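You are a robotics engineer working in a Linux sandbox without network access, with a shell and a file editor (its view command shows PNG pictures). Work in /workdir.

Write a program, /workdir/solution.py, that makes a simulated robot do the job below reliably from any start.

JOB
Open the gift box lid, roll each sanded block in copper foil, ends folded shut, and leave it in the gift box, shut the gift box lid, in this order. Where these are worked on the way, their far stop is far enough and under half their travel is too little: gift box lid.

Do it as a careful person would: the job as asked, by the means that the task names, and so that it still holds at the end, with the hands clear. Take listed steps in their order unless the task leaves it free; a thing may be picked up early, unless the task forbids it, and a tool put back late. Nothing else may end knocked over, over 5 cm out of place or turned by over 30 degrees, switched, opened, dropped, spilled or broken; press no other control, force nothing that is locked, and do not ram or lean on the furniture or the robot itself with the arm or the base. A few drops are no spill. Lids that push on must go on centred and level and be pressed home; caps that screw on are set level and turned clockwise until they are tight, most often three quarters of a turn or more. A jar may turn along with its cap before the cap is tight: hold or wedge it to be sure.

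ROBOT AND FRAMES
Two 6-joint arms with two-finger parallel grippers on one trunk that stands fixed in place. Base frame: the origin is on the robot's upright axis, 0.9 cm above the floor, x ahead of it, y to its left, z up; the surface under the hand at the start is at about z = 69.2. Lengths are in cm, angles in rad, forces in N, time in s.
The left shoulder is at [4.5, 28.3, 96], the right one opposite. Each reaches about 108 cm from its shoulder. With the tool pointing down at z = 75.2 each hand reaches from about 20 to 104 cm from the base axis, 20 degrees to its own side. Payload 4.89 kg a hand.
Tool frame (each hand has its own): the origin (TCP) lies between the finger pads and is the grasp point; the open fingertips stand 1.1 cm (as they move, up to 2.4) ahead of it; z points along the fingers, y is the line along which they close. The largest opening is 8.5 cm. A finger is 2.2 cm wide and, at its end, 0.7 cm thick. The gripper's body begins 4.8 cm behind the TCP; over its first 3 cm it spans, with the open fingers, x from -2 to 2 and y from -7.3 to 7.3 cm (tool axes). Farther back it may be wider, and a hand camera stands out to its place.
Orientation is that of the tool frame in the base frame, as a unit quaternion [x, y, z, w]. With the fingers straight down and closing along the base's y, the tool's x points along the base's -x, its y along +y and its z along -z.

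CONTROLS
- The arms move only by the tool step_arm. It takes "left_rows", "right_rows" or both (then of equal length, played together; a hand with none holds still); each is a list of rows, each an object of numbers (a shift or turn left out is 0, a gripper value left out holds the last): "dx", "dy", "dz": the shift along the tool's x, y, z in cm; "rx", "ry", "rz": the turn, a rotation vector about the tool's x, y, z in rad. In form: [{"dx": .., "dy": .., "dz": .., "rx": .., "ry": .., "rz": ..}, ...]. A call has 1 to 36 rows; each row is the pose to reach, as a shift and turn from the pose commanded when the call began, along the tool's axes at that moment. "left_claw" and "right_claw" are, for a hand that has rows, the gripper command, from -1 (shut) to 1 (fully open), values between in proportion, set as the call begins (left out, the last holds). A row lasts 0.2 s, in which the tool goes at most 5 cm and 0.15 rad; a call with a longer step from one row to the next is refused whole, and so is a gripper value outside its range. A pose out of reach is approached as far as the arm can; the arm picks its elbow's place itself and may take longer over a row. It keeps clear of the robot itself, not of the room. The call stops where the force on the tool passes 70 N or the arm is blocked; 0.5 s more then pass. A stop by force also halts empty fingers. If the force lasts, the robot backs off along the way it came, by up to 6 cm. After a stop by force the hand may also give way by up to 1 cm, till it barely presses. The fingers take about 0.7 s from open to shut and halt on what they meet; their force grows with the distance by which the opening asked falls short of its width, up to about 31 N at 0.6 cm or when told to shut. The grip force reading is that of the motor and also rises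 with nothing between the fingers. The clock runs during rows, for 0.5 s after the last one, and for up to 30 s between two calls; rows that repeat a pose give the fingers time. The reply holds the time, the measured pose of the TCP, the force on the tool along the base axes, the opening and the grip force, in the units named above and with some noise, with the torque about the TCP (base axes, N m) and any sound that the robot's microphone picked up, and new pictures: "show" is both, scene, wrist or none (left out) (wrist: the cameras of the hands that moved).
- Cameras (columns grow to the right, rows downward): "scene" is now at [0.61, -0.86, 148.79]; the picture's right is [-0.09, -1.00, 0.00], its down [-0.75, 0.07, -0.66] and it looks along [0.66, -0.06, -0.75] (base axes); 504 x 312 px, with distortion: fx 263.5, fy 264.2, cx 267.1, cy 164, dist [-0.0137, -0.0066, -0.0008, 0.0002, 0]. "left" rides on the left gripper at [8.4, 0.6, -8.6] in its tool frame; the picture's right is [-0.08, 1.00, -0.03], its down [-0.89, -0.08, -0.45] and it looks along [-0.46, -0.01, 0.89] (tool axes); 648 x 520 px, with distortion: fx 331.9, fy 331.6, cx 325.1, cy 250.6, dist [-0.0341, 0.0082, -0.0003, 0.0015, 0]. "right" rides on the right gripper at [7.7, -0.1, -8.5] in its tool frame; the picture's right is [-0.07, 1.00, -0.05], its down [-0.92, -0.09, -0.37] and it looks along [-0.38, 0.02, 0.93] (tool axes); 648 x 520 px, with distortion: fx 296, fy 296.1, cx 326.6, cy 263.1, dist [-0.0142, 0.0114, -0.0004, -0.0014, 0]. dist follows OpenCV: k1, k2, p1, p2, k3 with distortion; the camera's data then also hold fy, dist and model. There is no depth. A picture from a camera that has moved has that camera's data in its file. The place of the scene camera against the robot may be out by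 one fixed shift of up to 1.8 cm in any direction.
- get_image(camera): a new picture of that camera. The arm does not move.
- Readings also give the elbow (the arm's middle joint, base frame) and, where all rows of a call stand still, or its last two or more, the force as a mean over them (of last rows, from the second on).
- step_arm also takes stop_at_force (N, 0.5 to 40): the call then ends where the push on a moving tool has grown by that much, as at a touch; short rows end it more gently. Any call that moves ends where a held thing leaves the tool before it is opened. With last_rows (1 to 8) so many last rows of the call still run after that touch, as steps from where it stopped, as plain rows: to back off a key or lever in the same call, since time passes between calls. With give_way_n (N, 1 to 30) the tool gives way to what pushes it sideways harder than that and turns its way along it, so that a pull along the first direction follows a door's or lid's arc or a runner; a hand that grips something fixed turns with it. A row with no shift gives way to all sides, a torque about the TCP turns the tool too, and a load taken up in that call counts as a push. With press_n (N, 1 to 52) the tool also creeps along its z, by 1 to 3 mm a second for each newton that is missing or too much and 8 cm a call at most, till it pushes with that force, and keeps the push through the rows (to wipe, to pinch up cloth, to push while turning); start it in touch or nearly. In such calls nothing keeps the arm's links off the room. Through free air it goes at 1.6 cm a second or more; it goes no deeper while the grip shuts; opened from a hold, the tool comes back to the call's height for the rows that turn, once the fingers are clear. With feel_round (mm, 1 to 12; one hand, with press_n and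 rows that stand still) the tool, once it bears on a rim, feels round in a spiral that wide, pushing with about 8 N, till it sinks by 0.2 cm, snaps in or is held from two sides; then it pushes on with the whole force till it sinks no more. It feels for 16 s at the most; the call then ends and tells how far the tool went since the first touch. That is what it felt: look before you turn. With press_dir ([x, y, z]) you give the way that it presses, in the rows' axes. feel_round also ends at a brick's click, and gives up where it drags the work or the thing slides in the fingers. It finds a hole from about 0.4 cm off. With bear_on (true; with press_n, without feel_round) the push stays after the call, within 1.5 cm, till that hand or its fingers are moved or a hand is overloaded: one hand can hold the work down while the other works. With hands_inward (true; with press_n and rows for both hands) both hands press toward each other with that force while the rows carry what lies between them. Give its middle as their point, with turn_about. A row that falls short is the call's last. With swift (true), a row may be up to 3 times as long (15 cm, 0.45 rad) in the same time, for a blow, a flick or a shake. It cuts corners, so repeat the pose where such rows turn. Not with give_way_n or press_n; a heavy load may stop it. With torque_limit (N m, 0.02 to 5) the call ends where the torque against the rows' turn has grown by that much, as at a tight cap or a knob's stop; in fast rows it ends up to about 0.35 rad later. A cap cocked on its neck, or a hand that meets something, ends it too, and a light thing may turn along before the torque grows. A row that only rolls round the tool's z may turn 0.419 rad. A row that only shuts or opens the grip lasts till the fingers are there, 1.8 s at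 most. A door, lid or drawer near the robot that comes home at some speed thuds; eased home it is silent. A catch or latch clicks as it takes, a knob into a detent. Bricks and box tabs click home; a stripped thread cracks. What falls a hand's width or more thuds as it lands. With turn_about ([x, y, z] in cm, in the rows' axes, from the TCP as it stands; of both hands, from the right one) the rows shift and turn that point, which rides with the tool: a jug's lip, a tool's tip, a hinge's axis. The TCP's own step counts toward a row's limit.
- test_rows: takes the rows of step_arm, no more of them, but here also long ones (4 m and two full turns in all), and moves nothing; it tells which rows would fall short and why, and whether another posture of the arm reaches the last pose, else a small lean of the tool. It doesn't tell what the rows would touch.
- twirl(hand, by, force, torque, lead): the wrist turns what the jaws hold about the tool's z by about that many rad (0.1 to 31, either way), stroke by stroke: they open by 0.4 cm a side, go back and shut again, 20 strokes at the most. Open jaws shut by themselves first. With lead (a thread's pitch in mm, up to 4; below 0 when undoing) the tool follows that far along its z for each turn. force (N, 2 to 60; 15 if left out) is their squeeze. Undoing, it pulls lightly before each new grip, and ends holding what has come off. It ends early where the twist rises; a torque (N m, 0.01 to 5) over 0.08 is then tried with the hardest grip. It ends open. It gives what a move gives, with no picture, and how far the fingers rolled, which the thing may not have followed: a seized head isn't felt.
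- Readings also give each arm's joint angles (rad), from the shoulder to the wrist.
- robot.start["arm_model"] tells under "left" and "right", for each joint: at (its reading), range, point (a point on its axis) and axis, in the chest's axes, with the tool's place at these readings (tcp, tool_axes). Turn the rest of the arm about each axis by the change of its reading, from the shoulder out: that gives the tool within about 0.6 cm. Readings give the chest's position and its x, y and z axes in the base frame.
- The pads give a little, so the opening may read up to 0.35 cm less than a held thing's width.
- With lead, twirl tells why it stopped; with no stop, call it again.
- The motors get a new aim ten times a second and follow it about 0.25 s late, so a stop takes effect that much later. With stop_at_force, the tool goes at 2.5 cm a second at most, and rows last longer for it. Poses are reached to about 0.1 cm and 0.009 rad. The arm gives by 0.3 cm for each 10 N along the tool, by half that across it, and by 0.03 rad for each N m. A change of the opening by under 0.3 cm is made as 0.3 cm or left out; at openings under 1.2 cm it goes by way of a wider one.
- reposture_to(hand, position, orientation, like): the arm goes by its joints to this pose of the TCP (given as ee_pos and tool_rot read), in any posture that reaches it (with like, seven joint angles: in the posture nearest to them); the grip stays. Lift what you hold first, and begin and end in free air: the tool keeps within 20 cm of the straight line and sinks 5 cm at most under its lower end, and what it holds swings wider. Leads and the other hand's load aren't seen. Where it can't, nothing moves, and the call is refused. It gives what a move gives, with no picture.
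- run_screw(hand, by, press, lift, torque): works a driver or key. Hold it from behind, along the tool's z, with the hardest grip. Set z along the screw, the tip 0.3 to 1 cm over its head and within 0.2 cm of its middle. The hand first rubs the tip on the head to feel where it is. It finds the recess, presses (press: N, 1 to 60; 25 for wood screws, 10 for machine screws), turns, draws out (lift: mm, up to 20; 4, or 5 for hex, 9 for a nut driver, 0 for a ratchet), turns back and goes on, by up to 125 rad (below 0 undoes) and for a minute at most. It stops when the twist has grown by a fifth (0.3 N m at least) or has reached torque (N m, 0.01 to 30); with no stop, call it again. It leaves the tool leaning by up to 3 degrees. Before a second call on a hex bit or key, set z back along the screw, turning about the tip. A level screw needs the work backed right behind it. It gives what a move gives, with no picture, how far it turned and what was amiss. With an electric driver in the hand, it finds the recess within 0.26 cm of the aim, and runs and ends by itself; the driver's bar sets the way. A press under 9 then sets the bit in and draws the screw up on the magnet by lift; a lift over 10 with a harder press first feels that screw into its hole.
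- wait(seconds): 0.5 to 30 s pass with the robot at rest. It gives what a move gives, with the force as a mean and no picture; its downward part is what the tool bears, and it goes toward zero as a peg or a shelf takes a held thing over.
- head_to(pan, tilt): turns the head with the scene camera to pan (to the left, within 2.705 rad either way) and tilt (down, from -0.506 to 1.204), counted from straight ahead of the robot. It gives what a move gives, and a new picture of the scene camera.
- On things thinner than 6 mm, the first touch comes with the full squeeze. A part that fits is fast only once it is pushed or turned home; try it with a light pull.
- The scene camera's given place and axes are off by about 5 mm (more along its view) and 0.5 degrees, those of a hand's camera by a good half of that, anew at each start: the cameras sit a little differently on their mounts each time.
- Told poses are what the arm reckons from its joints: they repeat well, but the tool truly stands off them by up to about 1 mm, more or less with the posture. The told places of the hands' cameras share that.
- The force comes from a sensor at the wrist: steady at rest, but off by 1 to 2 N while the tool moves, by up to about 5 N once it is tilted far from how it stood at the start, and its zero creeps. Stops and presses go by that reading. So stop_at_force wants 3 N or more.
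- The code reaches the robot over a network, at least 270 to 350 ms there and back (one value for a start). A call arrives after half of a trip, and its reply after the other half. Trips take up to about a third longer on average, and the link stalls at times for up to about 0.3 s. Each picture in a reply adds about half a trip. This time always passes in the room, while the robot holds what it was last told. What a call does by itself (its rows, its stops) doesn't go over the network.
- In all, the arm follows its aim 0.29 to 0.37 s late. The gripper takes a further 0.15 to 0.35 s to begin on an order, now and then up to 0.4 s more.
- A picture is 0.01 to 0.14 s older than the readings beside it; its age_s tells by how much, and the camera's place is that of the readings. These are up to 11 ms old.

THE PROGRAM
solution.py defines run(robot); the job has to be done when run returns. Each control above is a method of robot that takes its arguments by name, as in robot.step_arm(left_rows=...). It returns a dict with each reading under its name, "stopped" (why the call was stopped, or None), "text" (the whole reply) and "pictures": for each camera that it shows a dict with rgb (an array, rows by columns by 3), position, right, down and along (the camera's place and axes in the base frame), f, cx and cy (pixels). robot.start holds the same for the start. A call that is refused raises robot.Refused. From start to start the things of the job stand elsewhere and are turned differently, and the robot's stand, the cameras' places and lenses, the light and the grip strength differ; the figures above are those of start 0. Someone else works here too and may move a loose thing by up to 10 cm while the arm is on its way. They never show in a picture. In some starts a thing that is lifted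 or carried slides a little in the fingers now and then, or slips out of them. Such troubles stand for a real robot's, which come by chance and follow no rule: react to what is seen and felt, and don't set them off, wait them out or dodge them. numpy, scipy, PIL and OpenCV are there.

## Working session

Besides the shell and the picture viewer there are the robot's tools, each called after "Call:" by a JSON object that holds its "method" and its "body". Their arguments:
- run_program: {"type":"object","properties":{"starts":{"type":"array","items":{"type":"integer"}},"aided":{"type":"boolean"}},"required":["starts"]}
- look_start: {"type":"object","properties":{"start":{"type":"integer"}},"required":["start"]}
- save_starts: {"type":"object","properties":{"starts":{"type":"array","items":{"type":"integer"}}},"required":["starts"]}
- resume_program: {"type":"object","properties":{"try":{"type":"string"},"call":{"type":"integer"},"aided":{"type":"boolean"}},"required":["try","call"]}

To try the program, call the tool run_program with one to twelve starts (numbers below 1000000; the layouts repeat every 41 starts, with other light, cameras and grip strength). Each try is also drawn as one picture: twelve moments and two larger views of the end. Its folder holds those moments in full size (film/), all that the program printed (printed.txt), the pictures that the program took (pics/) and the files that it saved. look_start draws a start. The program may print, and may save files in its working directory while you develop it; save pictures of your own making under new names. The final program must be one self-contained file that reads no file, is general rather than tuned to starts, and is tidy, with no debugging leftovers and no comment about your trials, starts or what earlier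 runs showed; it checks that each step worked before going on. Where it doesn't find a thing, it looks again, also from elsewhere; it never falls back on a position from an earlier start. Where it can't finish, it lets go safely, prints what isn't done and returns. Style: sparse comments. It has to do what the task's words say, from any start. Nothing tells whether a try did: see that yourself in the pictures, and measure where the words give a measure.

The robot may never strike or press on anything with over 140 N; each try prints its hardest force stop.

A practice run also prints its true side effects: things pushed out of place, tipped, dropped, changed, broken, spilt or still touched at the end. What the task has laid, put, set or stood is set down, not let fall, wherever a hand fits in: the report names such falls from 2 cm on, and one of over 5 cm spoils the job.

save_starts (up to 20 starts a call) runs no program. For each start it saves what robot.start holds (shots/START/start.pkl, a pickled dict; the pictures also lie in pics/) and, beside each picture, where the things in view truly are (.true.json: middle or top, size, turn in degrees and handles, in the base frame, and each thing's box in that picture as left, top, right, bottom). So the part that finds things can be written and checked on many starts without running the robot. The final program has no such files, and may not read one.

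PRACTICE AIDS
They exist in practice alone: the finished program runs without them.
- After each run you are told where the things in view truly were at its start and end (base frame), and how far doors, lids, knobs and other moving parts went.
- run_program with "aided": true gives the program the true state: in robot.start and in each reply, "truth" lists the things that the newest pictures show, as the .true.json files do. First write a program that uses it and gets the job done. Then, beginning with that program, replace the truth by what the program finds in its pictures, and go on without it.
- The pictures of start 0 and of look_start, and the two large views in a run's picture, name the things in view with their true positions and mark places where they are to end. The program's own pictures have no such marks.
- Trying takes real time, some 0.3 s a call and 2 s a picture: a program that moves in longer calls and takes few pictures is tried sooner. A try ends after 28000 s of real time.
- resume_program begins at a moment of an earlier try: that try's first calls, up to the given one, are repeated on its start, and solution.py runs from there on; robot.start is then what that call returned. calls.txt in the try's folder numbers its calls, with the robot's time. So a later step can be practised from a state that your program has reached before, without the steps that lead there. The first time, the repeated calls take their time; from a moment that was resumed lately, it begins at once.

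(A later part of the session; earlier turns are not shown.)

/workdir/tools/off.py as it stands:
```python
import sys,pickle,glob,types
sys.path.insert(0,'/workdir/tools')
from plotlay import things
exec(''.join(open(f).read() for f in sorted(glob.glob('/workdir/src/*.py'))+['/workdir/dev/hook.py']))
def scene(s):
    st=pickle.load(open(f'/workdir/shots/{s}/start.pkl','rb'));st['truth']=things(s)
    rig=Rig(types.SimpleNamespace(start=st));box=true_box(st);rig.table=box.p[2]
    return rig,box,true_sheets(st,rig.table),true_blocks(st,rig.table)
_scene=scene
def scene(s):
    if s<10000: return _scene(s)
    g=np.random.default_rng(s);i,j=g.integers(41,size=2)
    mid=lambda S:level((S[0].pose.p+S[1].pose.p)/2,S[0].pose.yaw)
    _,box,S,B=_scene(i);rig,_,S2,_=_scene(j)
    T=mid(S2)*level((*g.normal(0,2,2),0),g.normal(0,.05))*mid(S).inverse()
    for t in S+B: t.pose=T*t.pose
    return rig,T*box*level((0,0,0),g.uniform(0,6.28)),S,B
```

View /tmp/m.png

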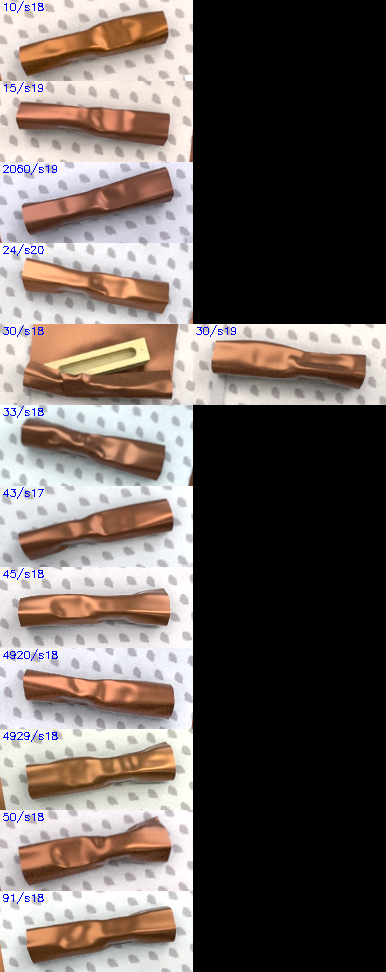

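View /workdir/runs/084_start30/s18_tube.png

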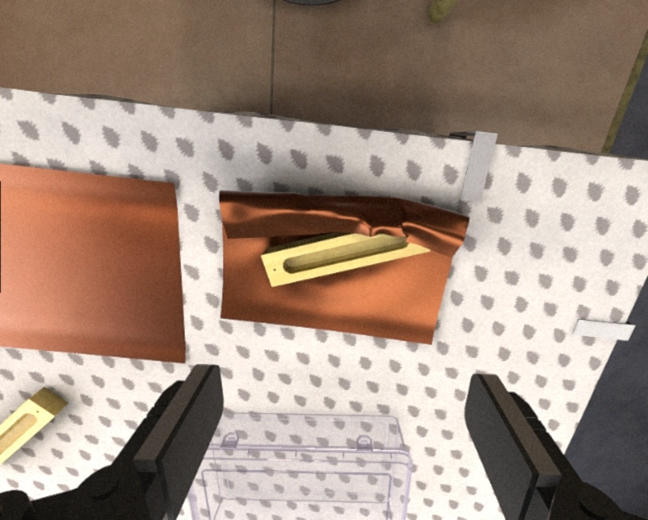

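```bash
cd /workdir; cat src/b_sight.py
```

```text
# ---------------------------------------------------------------- sight

BLOCK_SHAPE = 0.216  # width to length
BLOCK_HEIGHT = 1.8
# Box frame: origin under its middle, x toward the hinge, z up.
HALF = (6.68, 9.92)
HINGE = np.array([6.9, 0, 4.67])
LID_DEPTH, LID_LENGTH, LID_TRAVEL = 1.3, 13.7, 3.05
TAB_SIDE = 6.1
SLUMPED = 1.08  # tilt at which the box rests on its fallen lid
HEEL = 4.0      # how far the origin of a tipped box lies beyond the edge that it stands on
# The ways the box can rest, as its tilt and the lid's angle.
SHUT, AJAR, OPEN, *TIPPED = STATES = (0, 0), (0, 0.05), (0, LID_TRAVEL), (1.5, 0.04), (SLUMPED, 2.11)


class Thing:
    """A block, sheet or parcel on the table, with its long side along its own y."""

    def __init__(self, pose, size):
        self.pose, self.size = pose, np.array(size, float)

    def distance(self, point):
        return np.hypot(*(self.pose.p - point)[:2])

    def outline(self):
        s = np.linspace(-0.5, 0.5, 9)
        rim = [(a, b, 0) for a in s for b in s if max(abs(a), abs(b)) == 0.5]
        return self.pose.to_base(rim * self.size)


class Box(Thing):
    def __init__(self, pose, state, view):
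        super().__init__(pose, (2 * HALF[0], 2 * HALF[1], 2))
        self.state, self.filled = state, view.covered(self)


def grid(middle, half, step):
    s = np.arange(-half, half + step / 2, step)
    return middle + np.stack(np.meshgrid(s, s, [0], indexing="ij"), -1)[:, :, 0]


def about(point, angle):
    return Pose(point, turn(Y, angle)) * Pose(-point)


def wireframe(state):
    """Points on the lines of the clear box that show up bluish: its rims and the grooves in floor and lid."""
    def ring(x, y, z):
        along_x = [(a, b, z) for a in np.linspace(1 - x, x - 1, 9) for b in (-y, y)]
        return np.array(along_x + [(a, b, z) for a in (-x, x) for b in np.linspace(1 - y, y - 1, 14)])

    tilt, angle = state
    lid = np.vstack([ring(5.12, 8.26, 5.5), ring(6.88, 10.15, 4.85)][:2 if angle > 1 else 1])
    base = np.vstack([ring(6.77, 10.07, 4.65), ring(6.35, 9.68, 0.2), ring(5.33, 8.69, 0)])
    wires = np.vstack([base, about(HINGE, angle).to_base(lid)])
    return (wires - X * (HALF[0] - 0.35)) @ turn(Y, tilt).T - X * HEEL if tilt else wires


class View:
    """A picture of the table round a point, with its hues taken relative to the cloth."""

    def __init__(self, picture, point, shift=0.0):
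        self.picture, self.point = picture, point
        self.camera = Pose(picture["position"], np.column_stack([picture[k] for k in ("right", "down", "along")]))
        self.camera += shift
        self.drop = self.camera.p[2] - point[2]
        rgb = cv2.GaussianBlur(np.float32(picture["rgb"]), (0, 0), 0.7)
        r, g, b = np.log(rgb + 6).transpose(2, 0, 1)
        tones = np.stack([g, r - g, b - (r + g) / 2])
        burnt = cv2.GaussianBlur(np.float32(rgb.max(2) > 250), (0, 0), 1.5)
        seen = np.array([self.sample(tone, grid(point, 25, 0.7)).ravel() for tone in (*tones, burnt)])
        pale = seen[:, (seen[0] > 0) & (abs(seen[1:3]) < 0.25).all(0)]
        white = np.percentile(pale[0], 75)
        cloth = pale[:, pale[0] > white - 0.35]
        self.glare = cloth[3].mean()
        # Burnt-out parts of the picture lose the camera's colour cast.
        least, most = np.percentile(cloth[3], (15, 85))
        sound, bleached = (np.median(cloth[1:3, part], axis=1)[:, None, None]
                           for part in (cloth[3] <= least, cloth[3] >= most))
        self.light = light = g - white
        self.red, self.blue = red, blue = tones[1:] - sound * (1 - burnt) - bleached * burnt
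        self.copper = (red > 0.27) & (red > -0.45 * blue)
        self.wood = (blue < np.interp(self.drop, (30, 75), (-0.17, -0.1))) & (red < -0.42 * blue) & (light > -1.5)
        self.cloth = (abs(red) < 0.07) & (abs(blue - 0.06) < 0.14) & (light > -0.8)
        self.tint = np.where(self.cloth, blue, 0) * (1 - burnt)

    def pixels(self, points):
        own = self.camera.to_own(points)
        x, y = own[..., 0] / own[..., 2], own[..., 1] / own[..., 2]
        k1, k2, p1, p2, _ = self.picture["dist"]
        r = np.minimum(x * x + y * y, 2.5)
        gain = 1 + k1 * r + k2 * r * r + 2 * (p1 * y + p2 * x)
        return np.stack([self.picture["fy"] * (y * gain + p1 * r) + self.picture["cy"],
                         self.picture["f"] * (x * gain + p2 * r) + self.picture["cx"]])

    def sample(self, image, points):
        return ndimage.map_coordinates(np.asarray(image, np.float32), self.pixels(points), order=1)

    def things(self, mask, height, least, most):
        """The patches of a mask, as cuboids of this height, whose width and length lie within bounds."""
        drop = self.drop
        points = grid(self.point + UP * height, 0.9 * drop, drop / 350)
        plan = cv2.morphologyEx(np.uint8(self.sample(mask, points) > 0.5), cv2.MORPH_OPEN, np.ones((5, 5)))
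        found = []
        for contour in cv2.findContours(plan, cv2.RETR_EXTERNAL, cv2.CHAIN_APPROX_NONE)[0]:
            rim = points[contour[:, 0, 1], contour[:, 0, 0]]
            _, sides, angle = cv2.minAreaRect(np.float32(rim[:, :2]))
            yaw = wrapped(np.radians(angle) + QUARTER * (sides[0] > sides[1]), np.pi)
            frame = level(self.camera.p - UP * drop, yaw)
            own = frame.to_own(rim)[:, :2]
            # A side that faces the camera shows down to its lower edge.
            low, high = own.min(0), own.max(0)
            low, high = np.maximum(low, low * drop / (drop - height)), np.minimum(high, high * drop / (drop - height))
            if all(least < high - low) and all(high - low < most):
                found.append(Thing(frame * Pose((*(low + high) / 2, 0)), (*high - low, height)))
        return found

    def sheets(self):
        return self.things(self.copper, 0.1, (14.5, 16.5), (19.5, 21.5))

    def blocks(self):
        found = self.things(self.wood, BLOCK_HEIGHT, (1.2, 9.5), (4.8, 15.5))
        for block in found:
            width, length, _ = block.size
            sides = BLOCK_SHAPE * length, length, BLOCK_HEIGHT
            block.size[:] = sides if width > 0.88 * sides[0] else sides[::-1]
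        return found

    def rolls(self):
        """Partly wrapped blocks, with the foil that still lies before them."""
        return self.things(self.copper, 0.6, (2, 15), (16, 24))

    def parcels(self):
        return self.things(self.copper, 2.0, (1.5, 10), (8, 24))

    def covered(self, thing):
        """The share of a thing's top that shows foil."""
        return self.sample(self.copper, thing.pose.to_base(grid(UP, 0.45, 0.05) * thing.size)).mean()

    def lines(self):
        """How much each pixel looks like a line of the box."""
        lines = cv2.morphologyEx(self.tint, cv2.MORPH_TOPHAT, np.ones((13, 13)))
        lines = np.minimum((lines - np.median(lines[self.cloth])) / 0.05, 1) - 0.15
        return np.float32(lines * ndimage.binary_erosion(self.cloth, iterations=2))

    def match(self, lines, wires, yaws):
        """The level pose near the point in which the wires best lie on the lines, after how well they do."""
        step, half, middle = 0.2, 40, self.point + UP * HINGE[2]
        plan = np.pad(cv2.GaussianBlur(self.sample(lines, grid(middle, half, step)), (0, 0), 1.2), 1)
        shifts, corner, options = np.arange(-13, 13.1, 0.5), middle - self.camera.p - (half, half, 0), []
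        for yaw in yaws:
            rays = level(self.point, yaw).to_base(wires) - self.camera.p
            cells = ((rays[:, :2, None] + shifts) * corner[2] / rays[:, 2:, None] - corner[:2, None]) / step
            cells = np.clip(cells + 1.5, 0, len(plan) - 1).astype(int)
            scores = plan[cells[:, 0, :, None], cells[:, 1, None, :]].sum(0)
            options.append((scores.max(), *shifts[[*np.unravel_index(scores.argmax(), scores.shape)]], 0, yaw))

        def misfit(v):
            return 20 * v[2] ** 4 - self.sample(lines, level(self.point + v[:3], v[3]).to_base(wires)).sum()

        guess = np.array(max(options)[1:])
        simplex = [guess, *guess + np.diag((0.2, 0.2, 0.3, 0.03))]
        fit = minimize(misfit, guess, method="Nelder-Mead", tol=0.005, options={"initial_simplex": simplex})
        return -fit.fun, level(self.point + (*fit.x[:2], 0), fit.x[3])

    def tabs(self, box):
        """How clearly the lid's two tabs show at the front of a box in this pose."""
        spots = np.array(list(itertools.product([-7.15], (-6.3, -5.9, -5.5, 5.5, 5.9, 6.3), (3.4, 4, 4.6))))
        tints = [self.sample(self.tint, box.to_base(spots + Y * aside)).mean() for aside in (-1.8, 0, 1.8)]
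        return tints[1] - (tints[0] + tints[2]) / 2

    def boxes(self):
        lines, yaws, fits = self.lines(), np.linspace(-QUARTER, QUARTER, 40), []
        for state, doubt in zip(STATES, (0, 0, 0, 5, 22)):
            for turns in (yaws / 4 - 0.33, yaws / 4 + 0.33) if state in TIPPED else (yaws, yaws + np.pi):
                score, pose = self.match(lines, wireframe(state), turns)
                fits.append((score - doubt, pose, state))
        score, pose, state = max(fits, key=lambda fit: fit[0])
        if state in (SHUT, AJAR):
            pose = max(pose, pose * level((0, 0, 0), np.pi), key=self.tabs)
        return [Box(pose, state, self)] if score > 40 else []

    def table_top(self):
        """The corners of the cloth."""
        points = grid(self.point, 65, 0.5)
        cloth = self.sample(self.cloth & (self.light > -0.45), points) > 0.9
        depth = ndimage.distance_transform_edt(ndimage.binary_fill_holes(ndimage.binary_closing(cloth, iterations=4)))
        radius = 0.7 * depth.max()
        body = points[ndimage.distance_transform_edt(depth < radius) <= radius]
        frame = level(self.point, np.radians(cv2.minAreaRect(np.float32(body[:, :2]))[2]))
        (x0, y0, _), (x1, y1, _) = np.percentile(frame.to_own(body), (0.3, 99.7), axis=0)
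        return frame.to_base([(x0, y0, 0), (x1, y0, 0), (x1, y1, 0), (x0, y1, 0)])[:, :2]

    def bluish_places(self, top):
        """Where on the table the box may be, the likeliest place first."""
        points = grid(self.point + UP * 3, 65, 0.5)
        corners = np.int32((top - points[0, 0, :2]) / 0.5)
        within = cv2.fillPoly(np.zeros(points.shape[:2], np.uint8), [corners], 1).T
        bare = (ndimage.binary_erosion(self.sample(self.cloth, points) > 0.9, iterations=3)
                & ndimage.binary_erosion(within, iterations=12))
        tint = self.sample(self.tint, points) * bare
        near, far = (ndimage.gaussian_filter(tint, size) / (ndimage.gaussian_filter(1.0 * bare, size) + 1e-6)
                     for size in (2.5, 20))
        tint = np.where(bare, near - far, 1)
        bluish = ndimage.gaussian_filter(np.minimum(ndimage.white_tophat(tint, 45), 0.1) * bare, 10)
        peaks = (bluish == ndimage.maximum_filter(bluish, 25)) & (bluish > 0)
        return list(points[peaks][np.argsort(-bluish[peaks])][:5])


def nearest(things, point, reach=np.inf):
    return sorted((thing for thing in things if thing.distance(point) < reach), key=lambda thing: thing.distance(point))


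class Eye:
    def __init__(self, rig):
        self.rig = rig
        self.mount = {arm: np.zeros(3) for arm in rig.arms}
        self.glare = dict.fromkeys(rig.arms, 0)
        self.top = None

    def picture(self, camera):
        return self.rig.robot.get_image(camera=camera)["pictures"][camera]

    def overview(self, pan=None):
        """A view from the head; given a pan, with the hands out of the way."""
        if pan is not None:
            self.rig.both(lambda arm: arm.route(Pose((42, 38 * arm.side, self.rig.table + 30), aim(-UP, -X))))
            self.rig.robot.head_to(pan=pan, tilt=0.85)
        return View(self.picture("scene"), np.array([70, 0, self.rig.table]))

    def look(self, point, distance, yaw=0.0, arms=None):
        """A view from the hand that is best placed for it and not dazzled."""
        options = []
        for arm, lean in itertools.product(arms or self.rig.arms, (0, 0.25, 0.5, 0.75, 1)):
            pose = Pose(point, turn(Y, -lean) @ turn(UP, yaw) @ aim(-UP, -X)).back(distance)
            cost = 20 * (lean + max(0, 1 - arm.room(pose))) + 0.2 * arm.goal.distance(pose)
            options.append((cost + 100 * self.glare[arm] - 0.5 * arm.side * point[1], arm, pose))
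        _, arm, pose = min(options, key=lambda option: option[0])
        if arm.goal.distance(pose) > 4 or arm.opening < WIDE - 1:
            arm.travel(pose, grip=WIDE)
        return self.view(arm, point)

    def view(self, arm, point):
        view = View(self.picture(arm.name), point, arm.pose.R @ self.mount[arm])
        self.glare[arm] = view.glare
        return view

    def on_top(self, things):
        return [thing for thing in things if inside([thing.pose.p], self.top) > 1]

    def spread(self):
        """Points from which the hands see the whole table."""
        a, b, _, d = self.top
        return [self.on_table(a + (b - a) * s + (d - a) * t) for s in (0.5, 0.22, 0.78) for t in (0.5, 0.22, 0.78)]

    def survey(self):
        """Finds the table's height and the things on it."""
        views = []
        for pan in (None, 0.0, 0.35, -0.35):
            view = self.overview(pan)
            self.top = view.table_top()
            sheets, blocks = self.on_top(view.sheets()), self.on_top(view.blocks())
            views.append((sheets, blocks, self.top, view))
            if len(sheets) == len(blocks) > 1:
                break
        sheets, blocks, self.top, view = max(views, key=lambda seen: (len(seen[0]), len(seen[1])))
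        if not sheets:
            raise Trouble("the foil is not found")
        places = view.bluish_places(self.top)
        self.feel_table(max(sheets, key=lambda sheet: sheet.pose.p[1]))
        for arm in self.rig.arms:
            self.calibrate(arm, max(sheets, key=lambda sheet: arm.side * sheet.pose.p[1]))
        rough, sheets = sheets[0], [self.find_sheet(sheet) for sheet in sheets]
        self.top += (sheets[0].pose.p - rough.pose.p)[:2]
        self.complete(sheets, blocks)
        return sheets, [self.find_block(block.pose) for block in blocks], self.find(View.boxes, places, 22)

    def complete(self, sheets, blocks):
        """Adds what the head has missed."""
        for point in self.spread():
            if len(sheets) == len(blocks) > 1:
                return
            view = self.look(point, 28)
            for known, seen in ((sheets, view.sheets()), (blocks, view.blocks())):
                known += [thing for thing in self.on_top(seen) if not nearest(known, thing.pose.p, 5)]
        if not blocks:
            raise Trouble("the blocks are not found")

    def feel_table(self, sheet):
        arm = self.rig.nearer(sheet.pose.p)
        arm.travel(fingertip(sheet.pose.p + UP * 3, leaning(arm.side, 0)), grip=0)
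        if not arm.touch(-UP, 6):
            raise Trouble("the table is not met")
        self.rig.table = arm.pose.p[2] - tip() + 0.05

    def on_table(self, point):
        return np.array([*point[:2], self.rig.table])

    def calibrate(self, arm, sheet):
        """Finds where a hand's camera truly sits, from views of one sheet that have to agree."""
        middle = self.on_table(sheet.pose.p)
        rows = [np.eye(5, 6) * 0.05]
        for yaw, aside in ((-arm.side * QUARTER, 0), (0, 6 * arm.side), (0, -6 * arm.side)):
            view = self.look(middle + sheet.pose.R[:, 1] * aside, 21, sheet.pose.yaw + yaw, [arm])
            for seen in nearest(view.sheets(), middle, 8):
                middle = seen.pose.p if len(rows) == 1 else middle
                ray = seen.pose.p - view.camera.p
                effect = np.c_[np.eye(2), -ray[:2] / ray[2]] @ arm.pose.R
                rows.append(np.c_[effect, np.eye(2), (middle - seen.pose.p)[:2]])
        rows = np.vstack(rows)
        mount = np.linalg.lstsq(rows[:, :5], rows[:, 5], rcond=None)[0][:3]
        if np.linalg.norm(mount) < 1.8:
            self.mount[arm] = mount

    def lookouts(self, kind, places):
        """The places close up, then from higher up and from the sides, then what the head sees, then all over."""
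        for rise, aside in ((0, 0), (12, 0), (4, 9), (4, -9)):
            yield from ((place + Y * aside, rise) for place in places[:None if not rise else 1])
        view = self.overview(0.0)
        if kind is View.boxes:
            yield from ((place, 4) for place in (*view.bluish_places(self.top), *self.spread()))
        else:
            yield from ((thing.pose.p, 0) for thing in nearest(self.on_top(kind(view)), places[0]))

    def find(self, kind, places, distance=18):
        """Searches till a thing of this kind is seen close up and in the middle of the view."""
        for point, rise in self.lookouts(kind, places):
            for _ in range(3):
                seen = nearest(kind(self.look(self.on_table(point), distance + rise)), point, 13)
                if not seen:
                    break
                if not rise and seen[0].distance(point) < 4.5:
                    return seen[0]
                point, rise = seen[0].pose.p, 0
        raise Trouble("a thing is not found any more")

    def find_box(self, *poses):
        return self.find(View.boxes, [pose.p for pose in poses], 22)

    def find_block(self, *poses):
        return self.find(View.blocks, [pose.p for pose in poses])

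    def find_sheet(self, sheet):
        return self.find_foil(View.sheets, sheet)

    def find_foil(self, kind, foil):
        """Foil that touches other foil has no outline of its own; it then only has to cover its place."""
        def seen(view):
            found = kind(view)
            return [foil] if not nearest(found, foil.pose.p, 13) and view.covered(foil) > 0.9 else found

        return self.find(seen, [foil.pose.p])

    def foil_at(self, pose, size):
        return self.look(self.on_table(pose.p), 18).covered(Thing(pose, size))

    def bare_end(self, arm, parcel):
        """The share of the block's end that shows wood to a hand that looks along the parcel."""
        end = parcel.pose * Pose(Y * arm.side * parcel.size[1] / 2)
        arm.move(end * Pose((0, 4.5 * arm.side, 5), leaning(arm.side, 0.6)), grip=WIDE)
        view = self.view(arm, end.p)
        face = grid(Y / 2, 0.45, 0.03)[..., [0, 2, 1]] * parcel.size
        return view.sample(view.wood, end.to_base(face)).mean()
```

```bash
cd /workdir; cat src/c_box.py; cat tools/build.sh
```

```text
# ---------------------------------------------------------------- the gift box

SQUEEZE = -0.55  # gap asked between a finger and the wall that it holds
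LAG = 0.35       # tilt past upright that starts the lid


def wall_grip(arm, half, x, gap, forward, outward=0.3):
    point = np.array([x, arm.side * (half + gap), 3.0])
    R = leaning(arm.side, outward, forward)
    return Pose(point - R @ (-PAD[0], 0, tip()), R)


def squeeze(rig, grip, height=CLEAR):
    """Takes the box between both shut hands; grip(arm, gap) gives their poses."""
    rig.both(lambda arm: arm.route(grip(arm, 2.0) + UP * 4, height), grip=0)
    if rig.both(lambda arm: [grip(arm, 2.0)], speed=0.5, stop_at_force=10):
        raise Trouble("there is no room beside the box")
    rig.both(lambda arm: [grip(arm, SQUEEZE)], speed=0.4)
    across = unit(rig.left.goal.p - rig.right.goal.p)
    yielded = sum(arm.side * (arm.pose.p - arm.goal.p) @ across for arm in rig.arms)
    if yielded < 0.5:
        let_go(rig, grip)
        raise Trouble("the box is not between the hands")


def let_go(rig, grip):
    rig.both(lambda arm: [*(grip(arm, gap) for gap in (-0.3, 0, 0.3, 1, 2)), grip(arm, 2) + UP * 7], speed=2.5)


def strokes(rig, box, goal):
    """Splits a move of the box into carries in which the hands stay left and right of it."""
    left = wrapped(goal.yaw - box.yaw)
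    sense = 1 if left >= 0 else -1
    while True:
        options = []
        for quarters in range(4):
            start = wrapped(box.yaw + quarters * QUARTER)
            angle = left if sense * (start + left) < 0.95 else sense * 0.85 - start
            if -1.05 < sense * start < 0.8:
                stroke = HALF[1 - quarters % 2], level(box.p, start), level(goal.p, start + angle)
                room = min(carry_lean(arm, *stroke)[0] for arm in rig.arms)
                options.append((min(room, 2) + 0.1 * abs(angle) - 0.01 * abs(start), angle, stroke))
        _, angle, stroke = max(options, key=lambda option: option[0])
        yield stroke
        box, left = level(goal.p, box.yaw + angle), left - angle
        if abs(left) < 1e-6:
            return


def carry_lean(arm, half, first, last):
    """The least lean that lets this hand do a carry, and the room it leaves."""
    options = []
    for lean in [*itertools.product((-0.1, -0.35, -0.6, -0.85, 0.2), (0.3, 0.55)), (-0.9, 0.15)]:
        grip = wall_grip(arm, half, 0, 2, *lean)
        options.append((arm.room(*(frame * grip + UP * z for frame in (first, last) for z in (0, 8))), lean))
        if options[-1][0] > 4:
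            break
    return max(options)


def carry_box(rig, box, goal):
    for half, first, last in strokes(rig, box, goal):
        lean = {arm: carry_lean(arm, half, first, last)[1] for arm in rig.arms}

        def grip_at(frame):
            return lambda arm, gap=SQUEEZE: frame * wall_grip(arm, half, 0, gap, *lean[arm])

        count = int(max(np.linalg.norm(last.p - first.p) / 1.5, abs(last.yaw - first.yaw) / 0.11)) + 1
        frames = ([first + UP * z for z in (0.5, 1.4, 2.6)]
                  + [first.toward(last, s) + UP * 2.6 for s in steps(0, 1, count)]
                  + [last + UP * z for z in (1.5, 0.7, 0.3, 0)])
        squeeze(rig, grip_at(first))
        rig.both(lambda arm: [grip_at(frame)(arm) for frame in frames])
        let_go(rig, grip_at(last))


def tilted(box, angle, shift):
    """The box tipped over its rear edge, which meanwhile comes nearer by the shift."""
    edge = X * HALF[0]
    return box * Pose(edge - X * shift * min(angle / SLUMPED, 1), turn(Y, angle)) * Pose(-edge)


def unfolding(box, shift):
    """Stages from the box on its back to the open box. As the hinge rises, the lid sinks onto the table."""
    ahead, stages = box.R[:, 0], []
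    for a in np.linspace(0, QUARTER, 16):
        over = Pose(HINGE, turn(Y, np.interp(a, (0, 0.42, 1.2), (0, LAG, 0)))) * Pose(-HINGE)
        lift = (UP * np.sin(a) + ahead * (1 - np.cos(a))) * LID_DEPTH
        stages.append((tilted(box, QUARTER, shift) * over + lift, QUARTER, LAG))
    return stages + [(tilted(box, a, shift) + (UP + ahead) * LID_DEPTH * max(0, a - LAG) / (QUARTER - LAG),
                      a, min(a, LAG)) for a in steps(QUARTER, 0, 20)]


def tilt_grip(frame, angle, lag=0.0):
    return lambda arm, gap=SQUEEZE: frame * wall_grip(arm, HALF[1], -2.0, gap, -0.88 - lag, 0.3 + 0.38 * angle)


def catch_poses(box, shift, side):
    """For the box on its back: a finger on its front wall, and one before the tab on this side."""
    frame = box * Pose((HALF[0] - shift, 0, 2 * HALF[0]))
    holder = fingertip(X * 1.5, aim((0.6, 0.55 * side, -1), -Y * side))
    pusher = fingertip(np.array([1.4, side * TAB_SIDE, 0]), leaning(side, 0, -0.1), X)
    return frame * holder, frame * pusher


def opening_plan(rig, box):
    """How near to stand the box up and which hand pushes a tab, after the room this leaves."""
    best = None
    for shift in (3, 6, 9, 12, 15, 18):
        room, side = max((min(arm.room(catch_poses(box, shift, arm.side)[1] + box.R[:, 0] * 3.2), 9)
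                          + 0.001 * arm.side * box.p[1], arm.side) for arm in rig.arms)
        farthest = tilt_grip(tilted(box, QUARTER + LAG, shift) + UP * 2, QUARTER, LAG)
        for arm in rig.arms:
            room = min(room, arm.room(tilt_grip(box, 0)(arm, 2)) + 1, arm.room(farthest(arm)))
        best = max(best or (room, shift, side), (room - 0.02 * shift, shift, side))
        if room > 2:
            break
    return best


def work_place(rig, box, jobs, top):
    """A pose near the present one where the box can be opened and is in nothing's way."""
    foil = np.vstack([Thing(sheet.pose.toward(place, s), sheet.size).outline()
                      for sheet, _, place in jobs for s in (0, 0.33, 0.67, 1)])
    ends = np.vstack([block.outline() for _, block, _ in jobs])
    middles = [block.pose.p for _, block, _ in jobs]
    low, high = (-7.2, -10.1), (HINGE[0] + LID_LENGTH + 0.5, 10.1)
    options = []
    yaws = [*np.radians(np.arange(-30, 31, 10)), np.clip(box.yaw, -0.55, 0.55)]
    for dx, dy, yaw in itertools.product(range(-16, 27, 2), range(-20, 21, 2), yaws):
        place = level(box.p + (dx, dy, 0), yaw)
        free = min(outside(foil, place, low, high) - 2.5, outside(ends, place, low, high) - 1.5,
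                   outside(middles, place, low, high) - 6,
                   inside(place.to_base(list(itertools.product((-7, 15), (-10, 10), [0]))), top) - 2)
        moved = np.hypot(dx, dy) + 4 * abs(wrapped(yaw - box.yaw))
        options.append((0.1 * moved + 0.7 * (moved > 0) + 3 * yaw ** 2 - 4 * min(free, 0), place))
    best, best_cost = box, np.inf
    for cost, place in sorted(options, key=lambda option: option[0])[:400]:
        if cost < best_cost:
            room = min(opening_plan(rig, place)[0], closing_plan(rig, place)[0])
            cost += 2 * max(0, 2 - room)
            if cost < best_cost:
                best, best_cost = place, cost
    return best


def open_lid(rig, box):
    """The lid snaps shut harder than the box weighs, so the box is stood on its back to be held."""
    _, shift, side = opening_plan(rig, box)
    squeeze(rig, tilt_grip(box, 0))
    rig.both(lambda arm: [tilt_grip(tilted(box, a, shift), a)(arm) + UP * 0.6 * np.sin(2 * a)
                          for a in steps(0, QUARTER, 18)])
    let_go(rig, tilt_grip(tilted(box, QUARTER, shift), QUARTER))
    with contextlib.suppress(Trouble):
        undo_catch(rig, box, shift, side)
    lay_down(rig, box, shift, QUARTER)


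def lay_down(rig, box, shift, tilt):
    if tilt > SLUMPED:
        stages = unfolding(box, shift)
    else:
        stages = [(tilted(box, a, shift), a) for a in np.linspace(tilt, 0, 15)]
    squeeze(rig, tilt_grip(*stages[0]), 20)
    rig.both(lambda arm: [tilt_grip(*stage)(arm) for stage in stages])
    let_go(rig, tilt_grip(box, 0))


def undo_catch(rig, box, shift, side):
    pusher = rig.left if side > 0 else rig.right
    holder = rig.other(pusher)
    on_wall = dict(zip((holder, pusher), catch_poses(box, shift, side)))
    ahead, across = box.R[:, 0], box.R[:, 1]
    rig.both(lambda arm: [*arm.route(on_wall[arm] + UP * 4 + across * arm.side * 7, 20)])
    rig.both(lambda arm: [on_wall[arm] + UP * 3, on_wall[arm] + UP * 0.7], speed=2.5)
    try:
        if not holder.touch(-UP, 1.6, 4):
            raise Trouble("the box does not stand on its back")
        holder.press(50)
        pusher.touch(-UP, 1.6)
        pusher.move(pusher.goal + UP * 0.23)
        pusher.touch(ahead, 2.8, 5)
        at_tab = pusher.goal
        for force in (19, 26, 34):
            pusher.move(at_tab + ahead * 2.2, speed=0.08, stop_at_force=force)
            given = (pusher.pose.p - at_tab.p) @ ahead
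            pusher.move(at_tab + ahead * -0.2, speed=0.4)
            if given > 0.45:
                break
    finally:
        pusher.move(pusher.goal + UP * 4)
        holder.ease_off()
        rig.both(lambda arm: [arm.goal + across * arm.side * 7])


def lid_finger(arm, box, angle, radius, face, yaw, gap=0.0):
    """A finger across the lid's side edge, on its outer (1) or inner (-1) face."""
    point = HINGE + turn(Y, angle) @ (-radius, arm.side * (10 + gap), 0.55 + face * 2.2)
    R = turn(UP, arm.side * yaw) @ leaning(-arm.side, -0.9)
    return box * Pose(point, R).back(tip() - 1.6)


def closing_plan(rig, box):
    """The hand that lifts the open lid, how far out and how far turned to the robot, after the room left."""
    options = [(min(arm.room(lid_finger(arm, box, LID_TRAVEL, radius, 1, yaw)), 2 + 0.2 * radius - 0.5 * yaw),
                arm.side, radius, yaw)
               for arm in rig.arms for radius in (7, 9.5, 12) for yaw in (0.0, 0.3, 0.6)]
    return max(options)


def lower_lid(rig, box):
    """One finger lifts the lid over the top, where it sinks onto a finger of the other hand."""
    _, side, radius, yaw = closing_plan(rig, box)

    def finger(arm, angle, gap=0.0):
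        if arm.side == side:
            return lid_finger(arm, box, angle, np.interp(angle, (1.6, 2.6), (10, radius)), 1,
                              np.interp(angle, (1.6, 2.6), (0, yaw)), gap)
        return lid_finger(arm, box, np.interp(angle, (0.5, 1.4, LID_TRAVEL), (0.3, 1.2, 1.25)), 11, -1, 0.0, gap)

    rig.both(lambda arm: arm.route(finger(arm, LID_TRAVEL, 5)), grip=0)
    rig.both(lambda arm: [*(finger(arm, LID_TRAVEL, gap) for gap in steps(5, 0, 5)),
                          *(finger(arm, angle) for angle in steps(LID_TRAVEL, 0.5, 31))])
    rig.both(lambda arm: [arm.goal.back(distance) for distance in (*steps(0, 3, 8), 5, 8)])


def press_lid(rig, box):
    """Presses the lid home with two fingertips, and tells whether its catch was heard."""
    point = np.array([-5.3, 0, HINGE[2] + LID_DEPTH])
    poses = [box * fingertip(point, turn(Y, lean) @ aim(-UP, -X)).back(tip(6) - tip()) for lean in (0, -0.3)]
    pose, arm = max(itertools.product(poses, rig.arms), key=lambda option: min(option[1].room(option[0]), 4))
    arm.travel(pose + UP * 1.4, grip=6)
    clicks = rig.clicks
    if arm.touch(-UP, 4.3, 36) and rig.clicks == clicks:
        arm.press(50)
    arm.ease_off()
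    return rig.clicks > clicks


#!/bin/sh
cd /workdir; cat src/*.py "$@" > solution.py; python3 -m py_compile solution.py
```

```bash
cd /workdir; tools/build.sh; awk 'length>120' solution.py | wc -l; wc -l solution.py; grep -n -i -E 'truth|open\(|pickle|debug|start [0-9]' solution.py; python3 -m pyflakes solution.py 2>&1 | head; ls -d runs/077_* runs/075_* | sed 's/.*start//' | awk '{printf "%d(%d) ", $1, $1%41}'; echo; timeout 550 python3 tools/dry.py 0 9 10 2>&1 | tail -12; tools/build.sh; rm -rf /tmp/src_085; cp -r src /tmp/src_085
```

```text
0
1408 solution.py
python3.13: No module named pyflakes
4102(2) 4105(5) 4109(9) 4110(10) 4112(12) 4129(29) 4133(33) 4134(34) 4136(36) 4137(37) 4139(39) 4140(40) 4920(0) 4921(1) 4923(3) 4924(4) 4926(6) 4927(7) 4929(9) 4935(15) 4944(24) 4955(35) 4957(37) 4958(38) 
0 [55. -2.] -0.14 769 carry[76.  5.]-0.4>[76.  5.]-0.2 {}
9 [56. 11.] 0.18 792 carry[76. 20.]0.4>[76. 20.]0.0 slide8 {}
10 [50. 16.] 0.25 783 carry[72. 16.]-0.4>[74. 14.]0.0 slide14 {}
{'pic': 28, 'feel_table': 9, 'look': 130, 'carry_box': 15, 'open_lid': 17, 'undo_catch': 32, 'lay_down': 19, 'pick_up': 45, 'set_down': 40, 'raise_flap': 52, 'pinch': 15, 'smooth_flap': 21, 'hand_over': 79, 'turn_to': 4, 'release': 4, 'shut_end': 46, 'fold_end': 156, 'bare_end': 16, 'lower_lid': 17, 'press_lid': 12, 'withdraw': 4, 'slide_sheet': 9, 'take': 0}
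```

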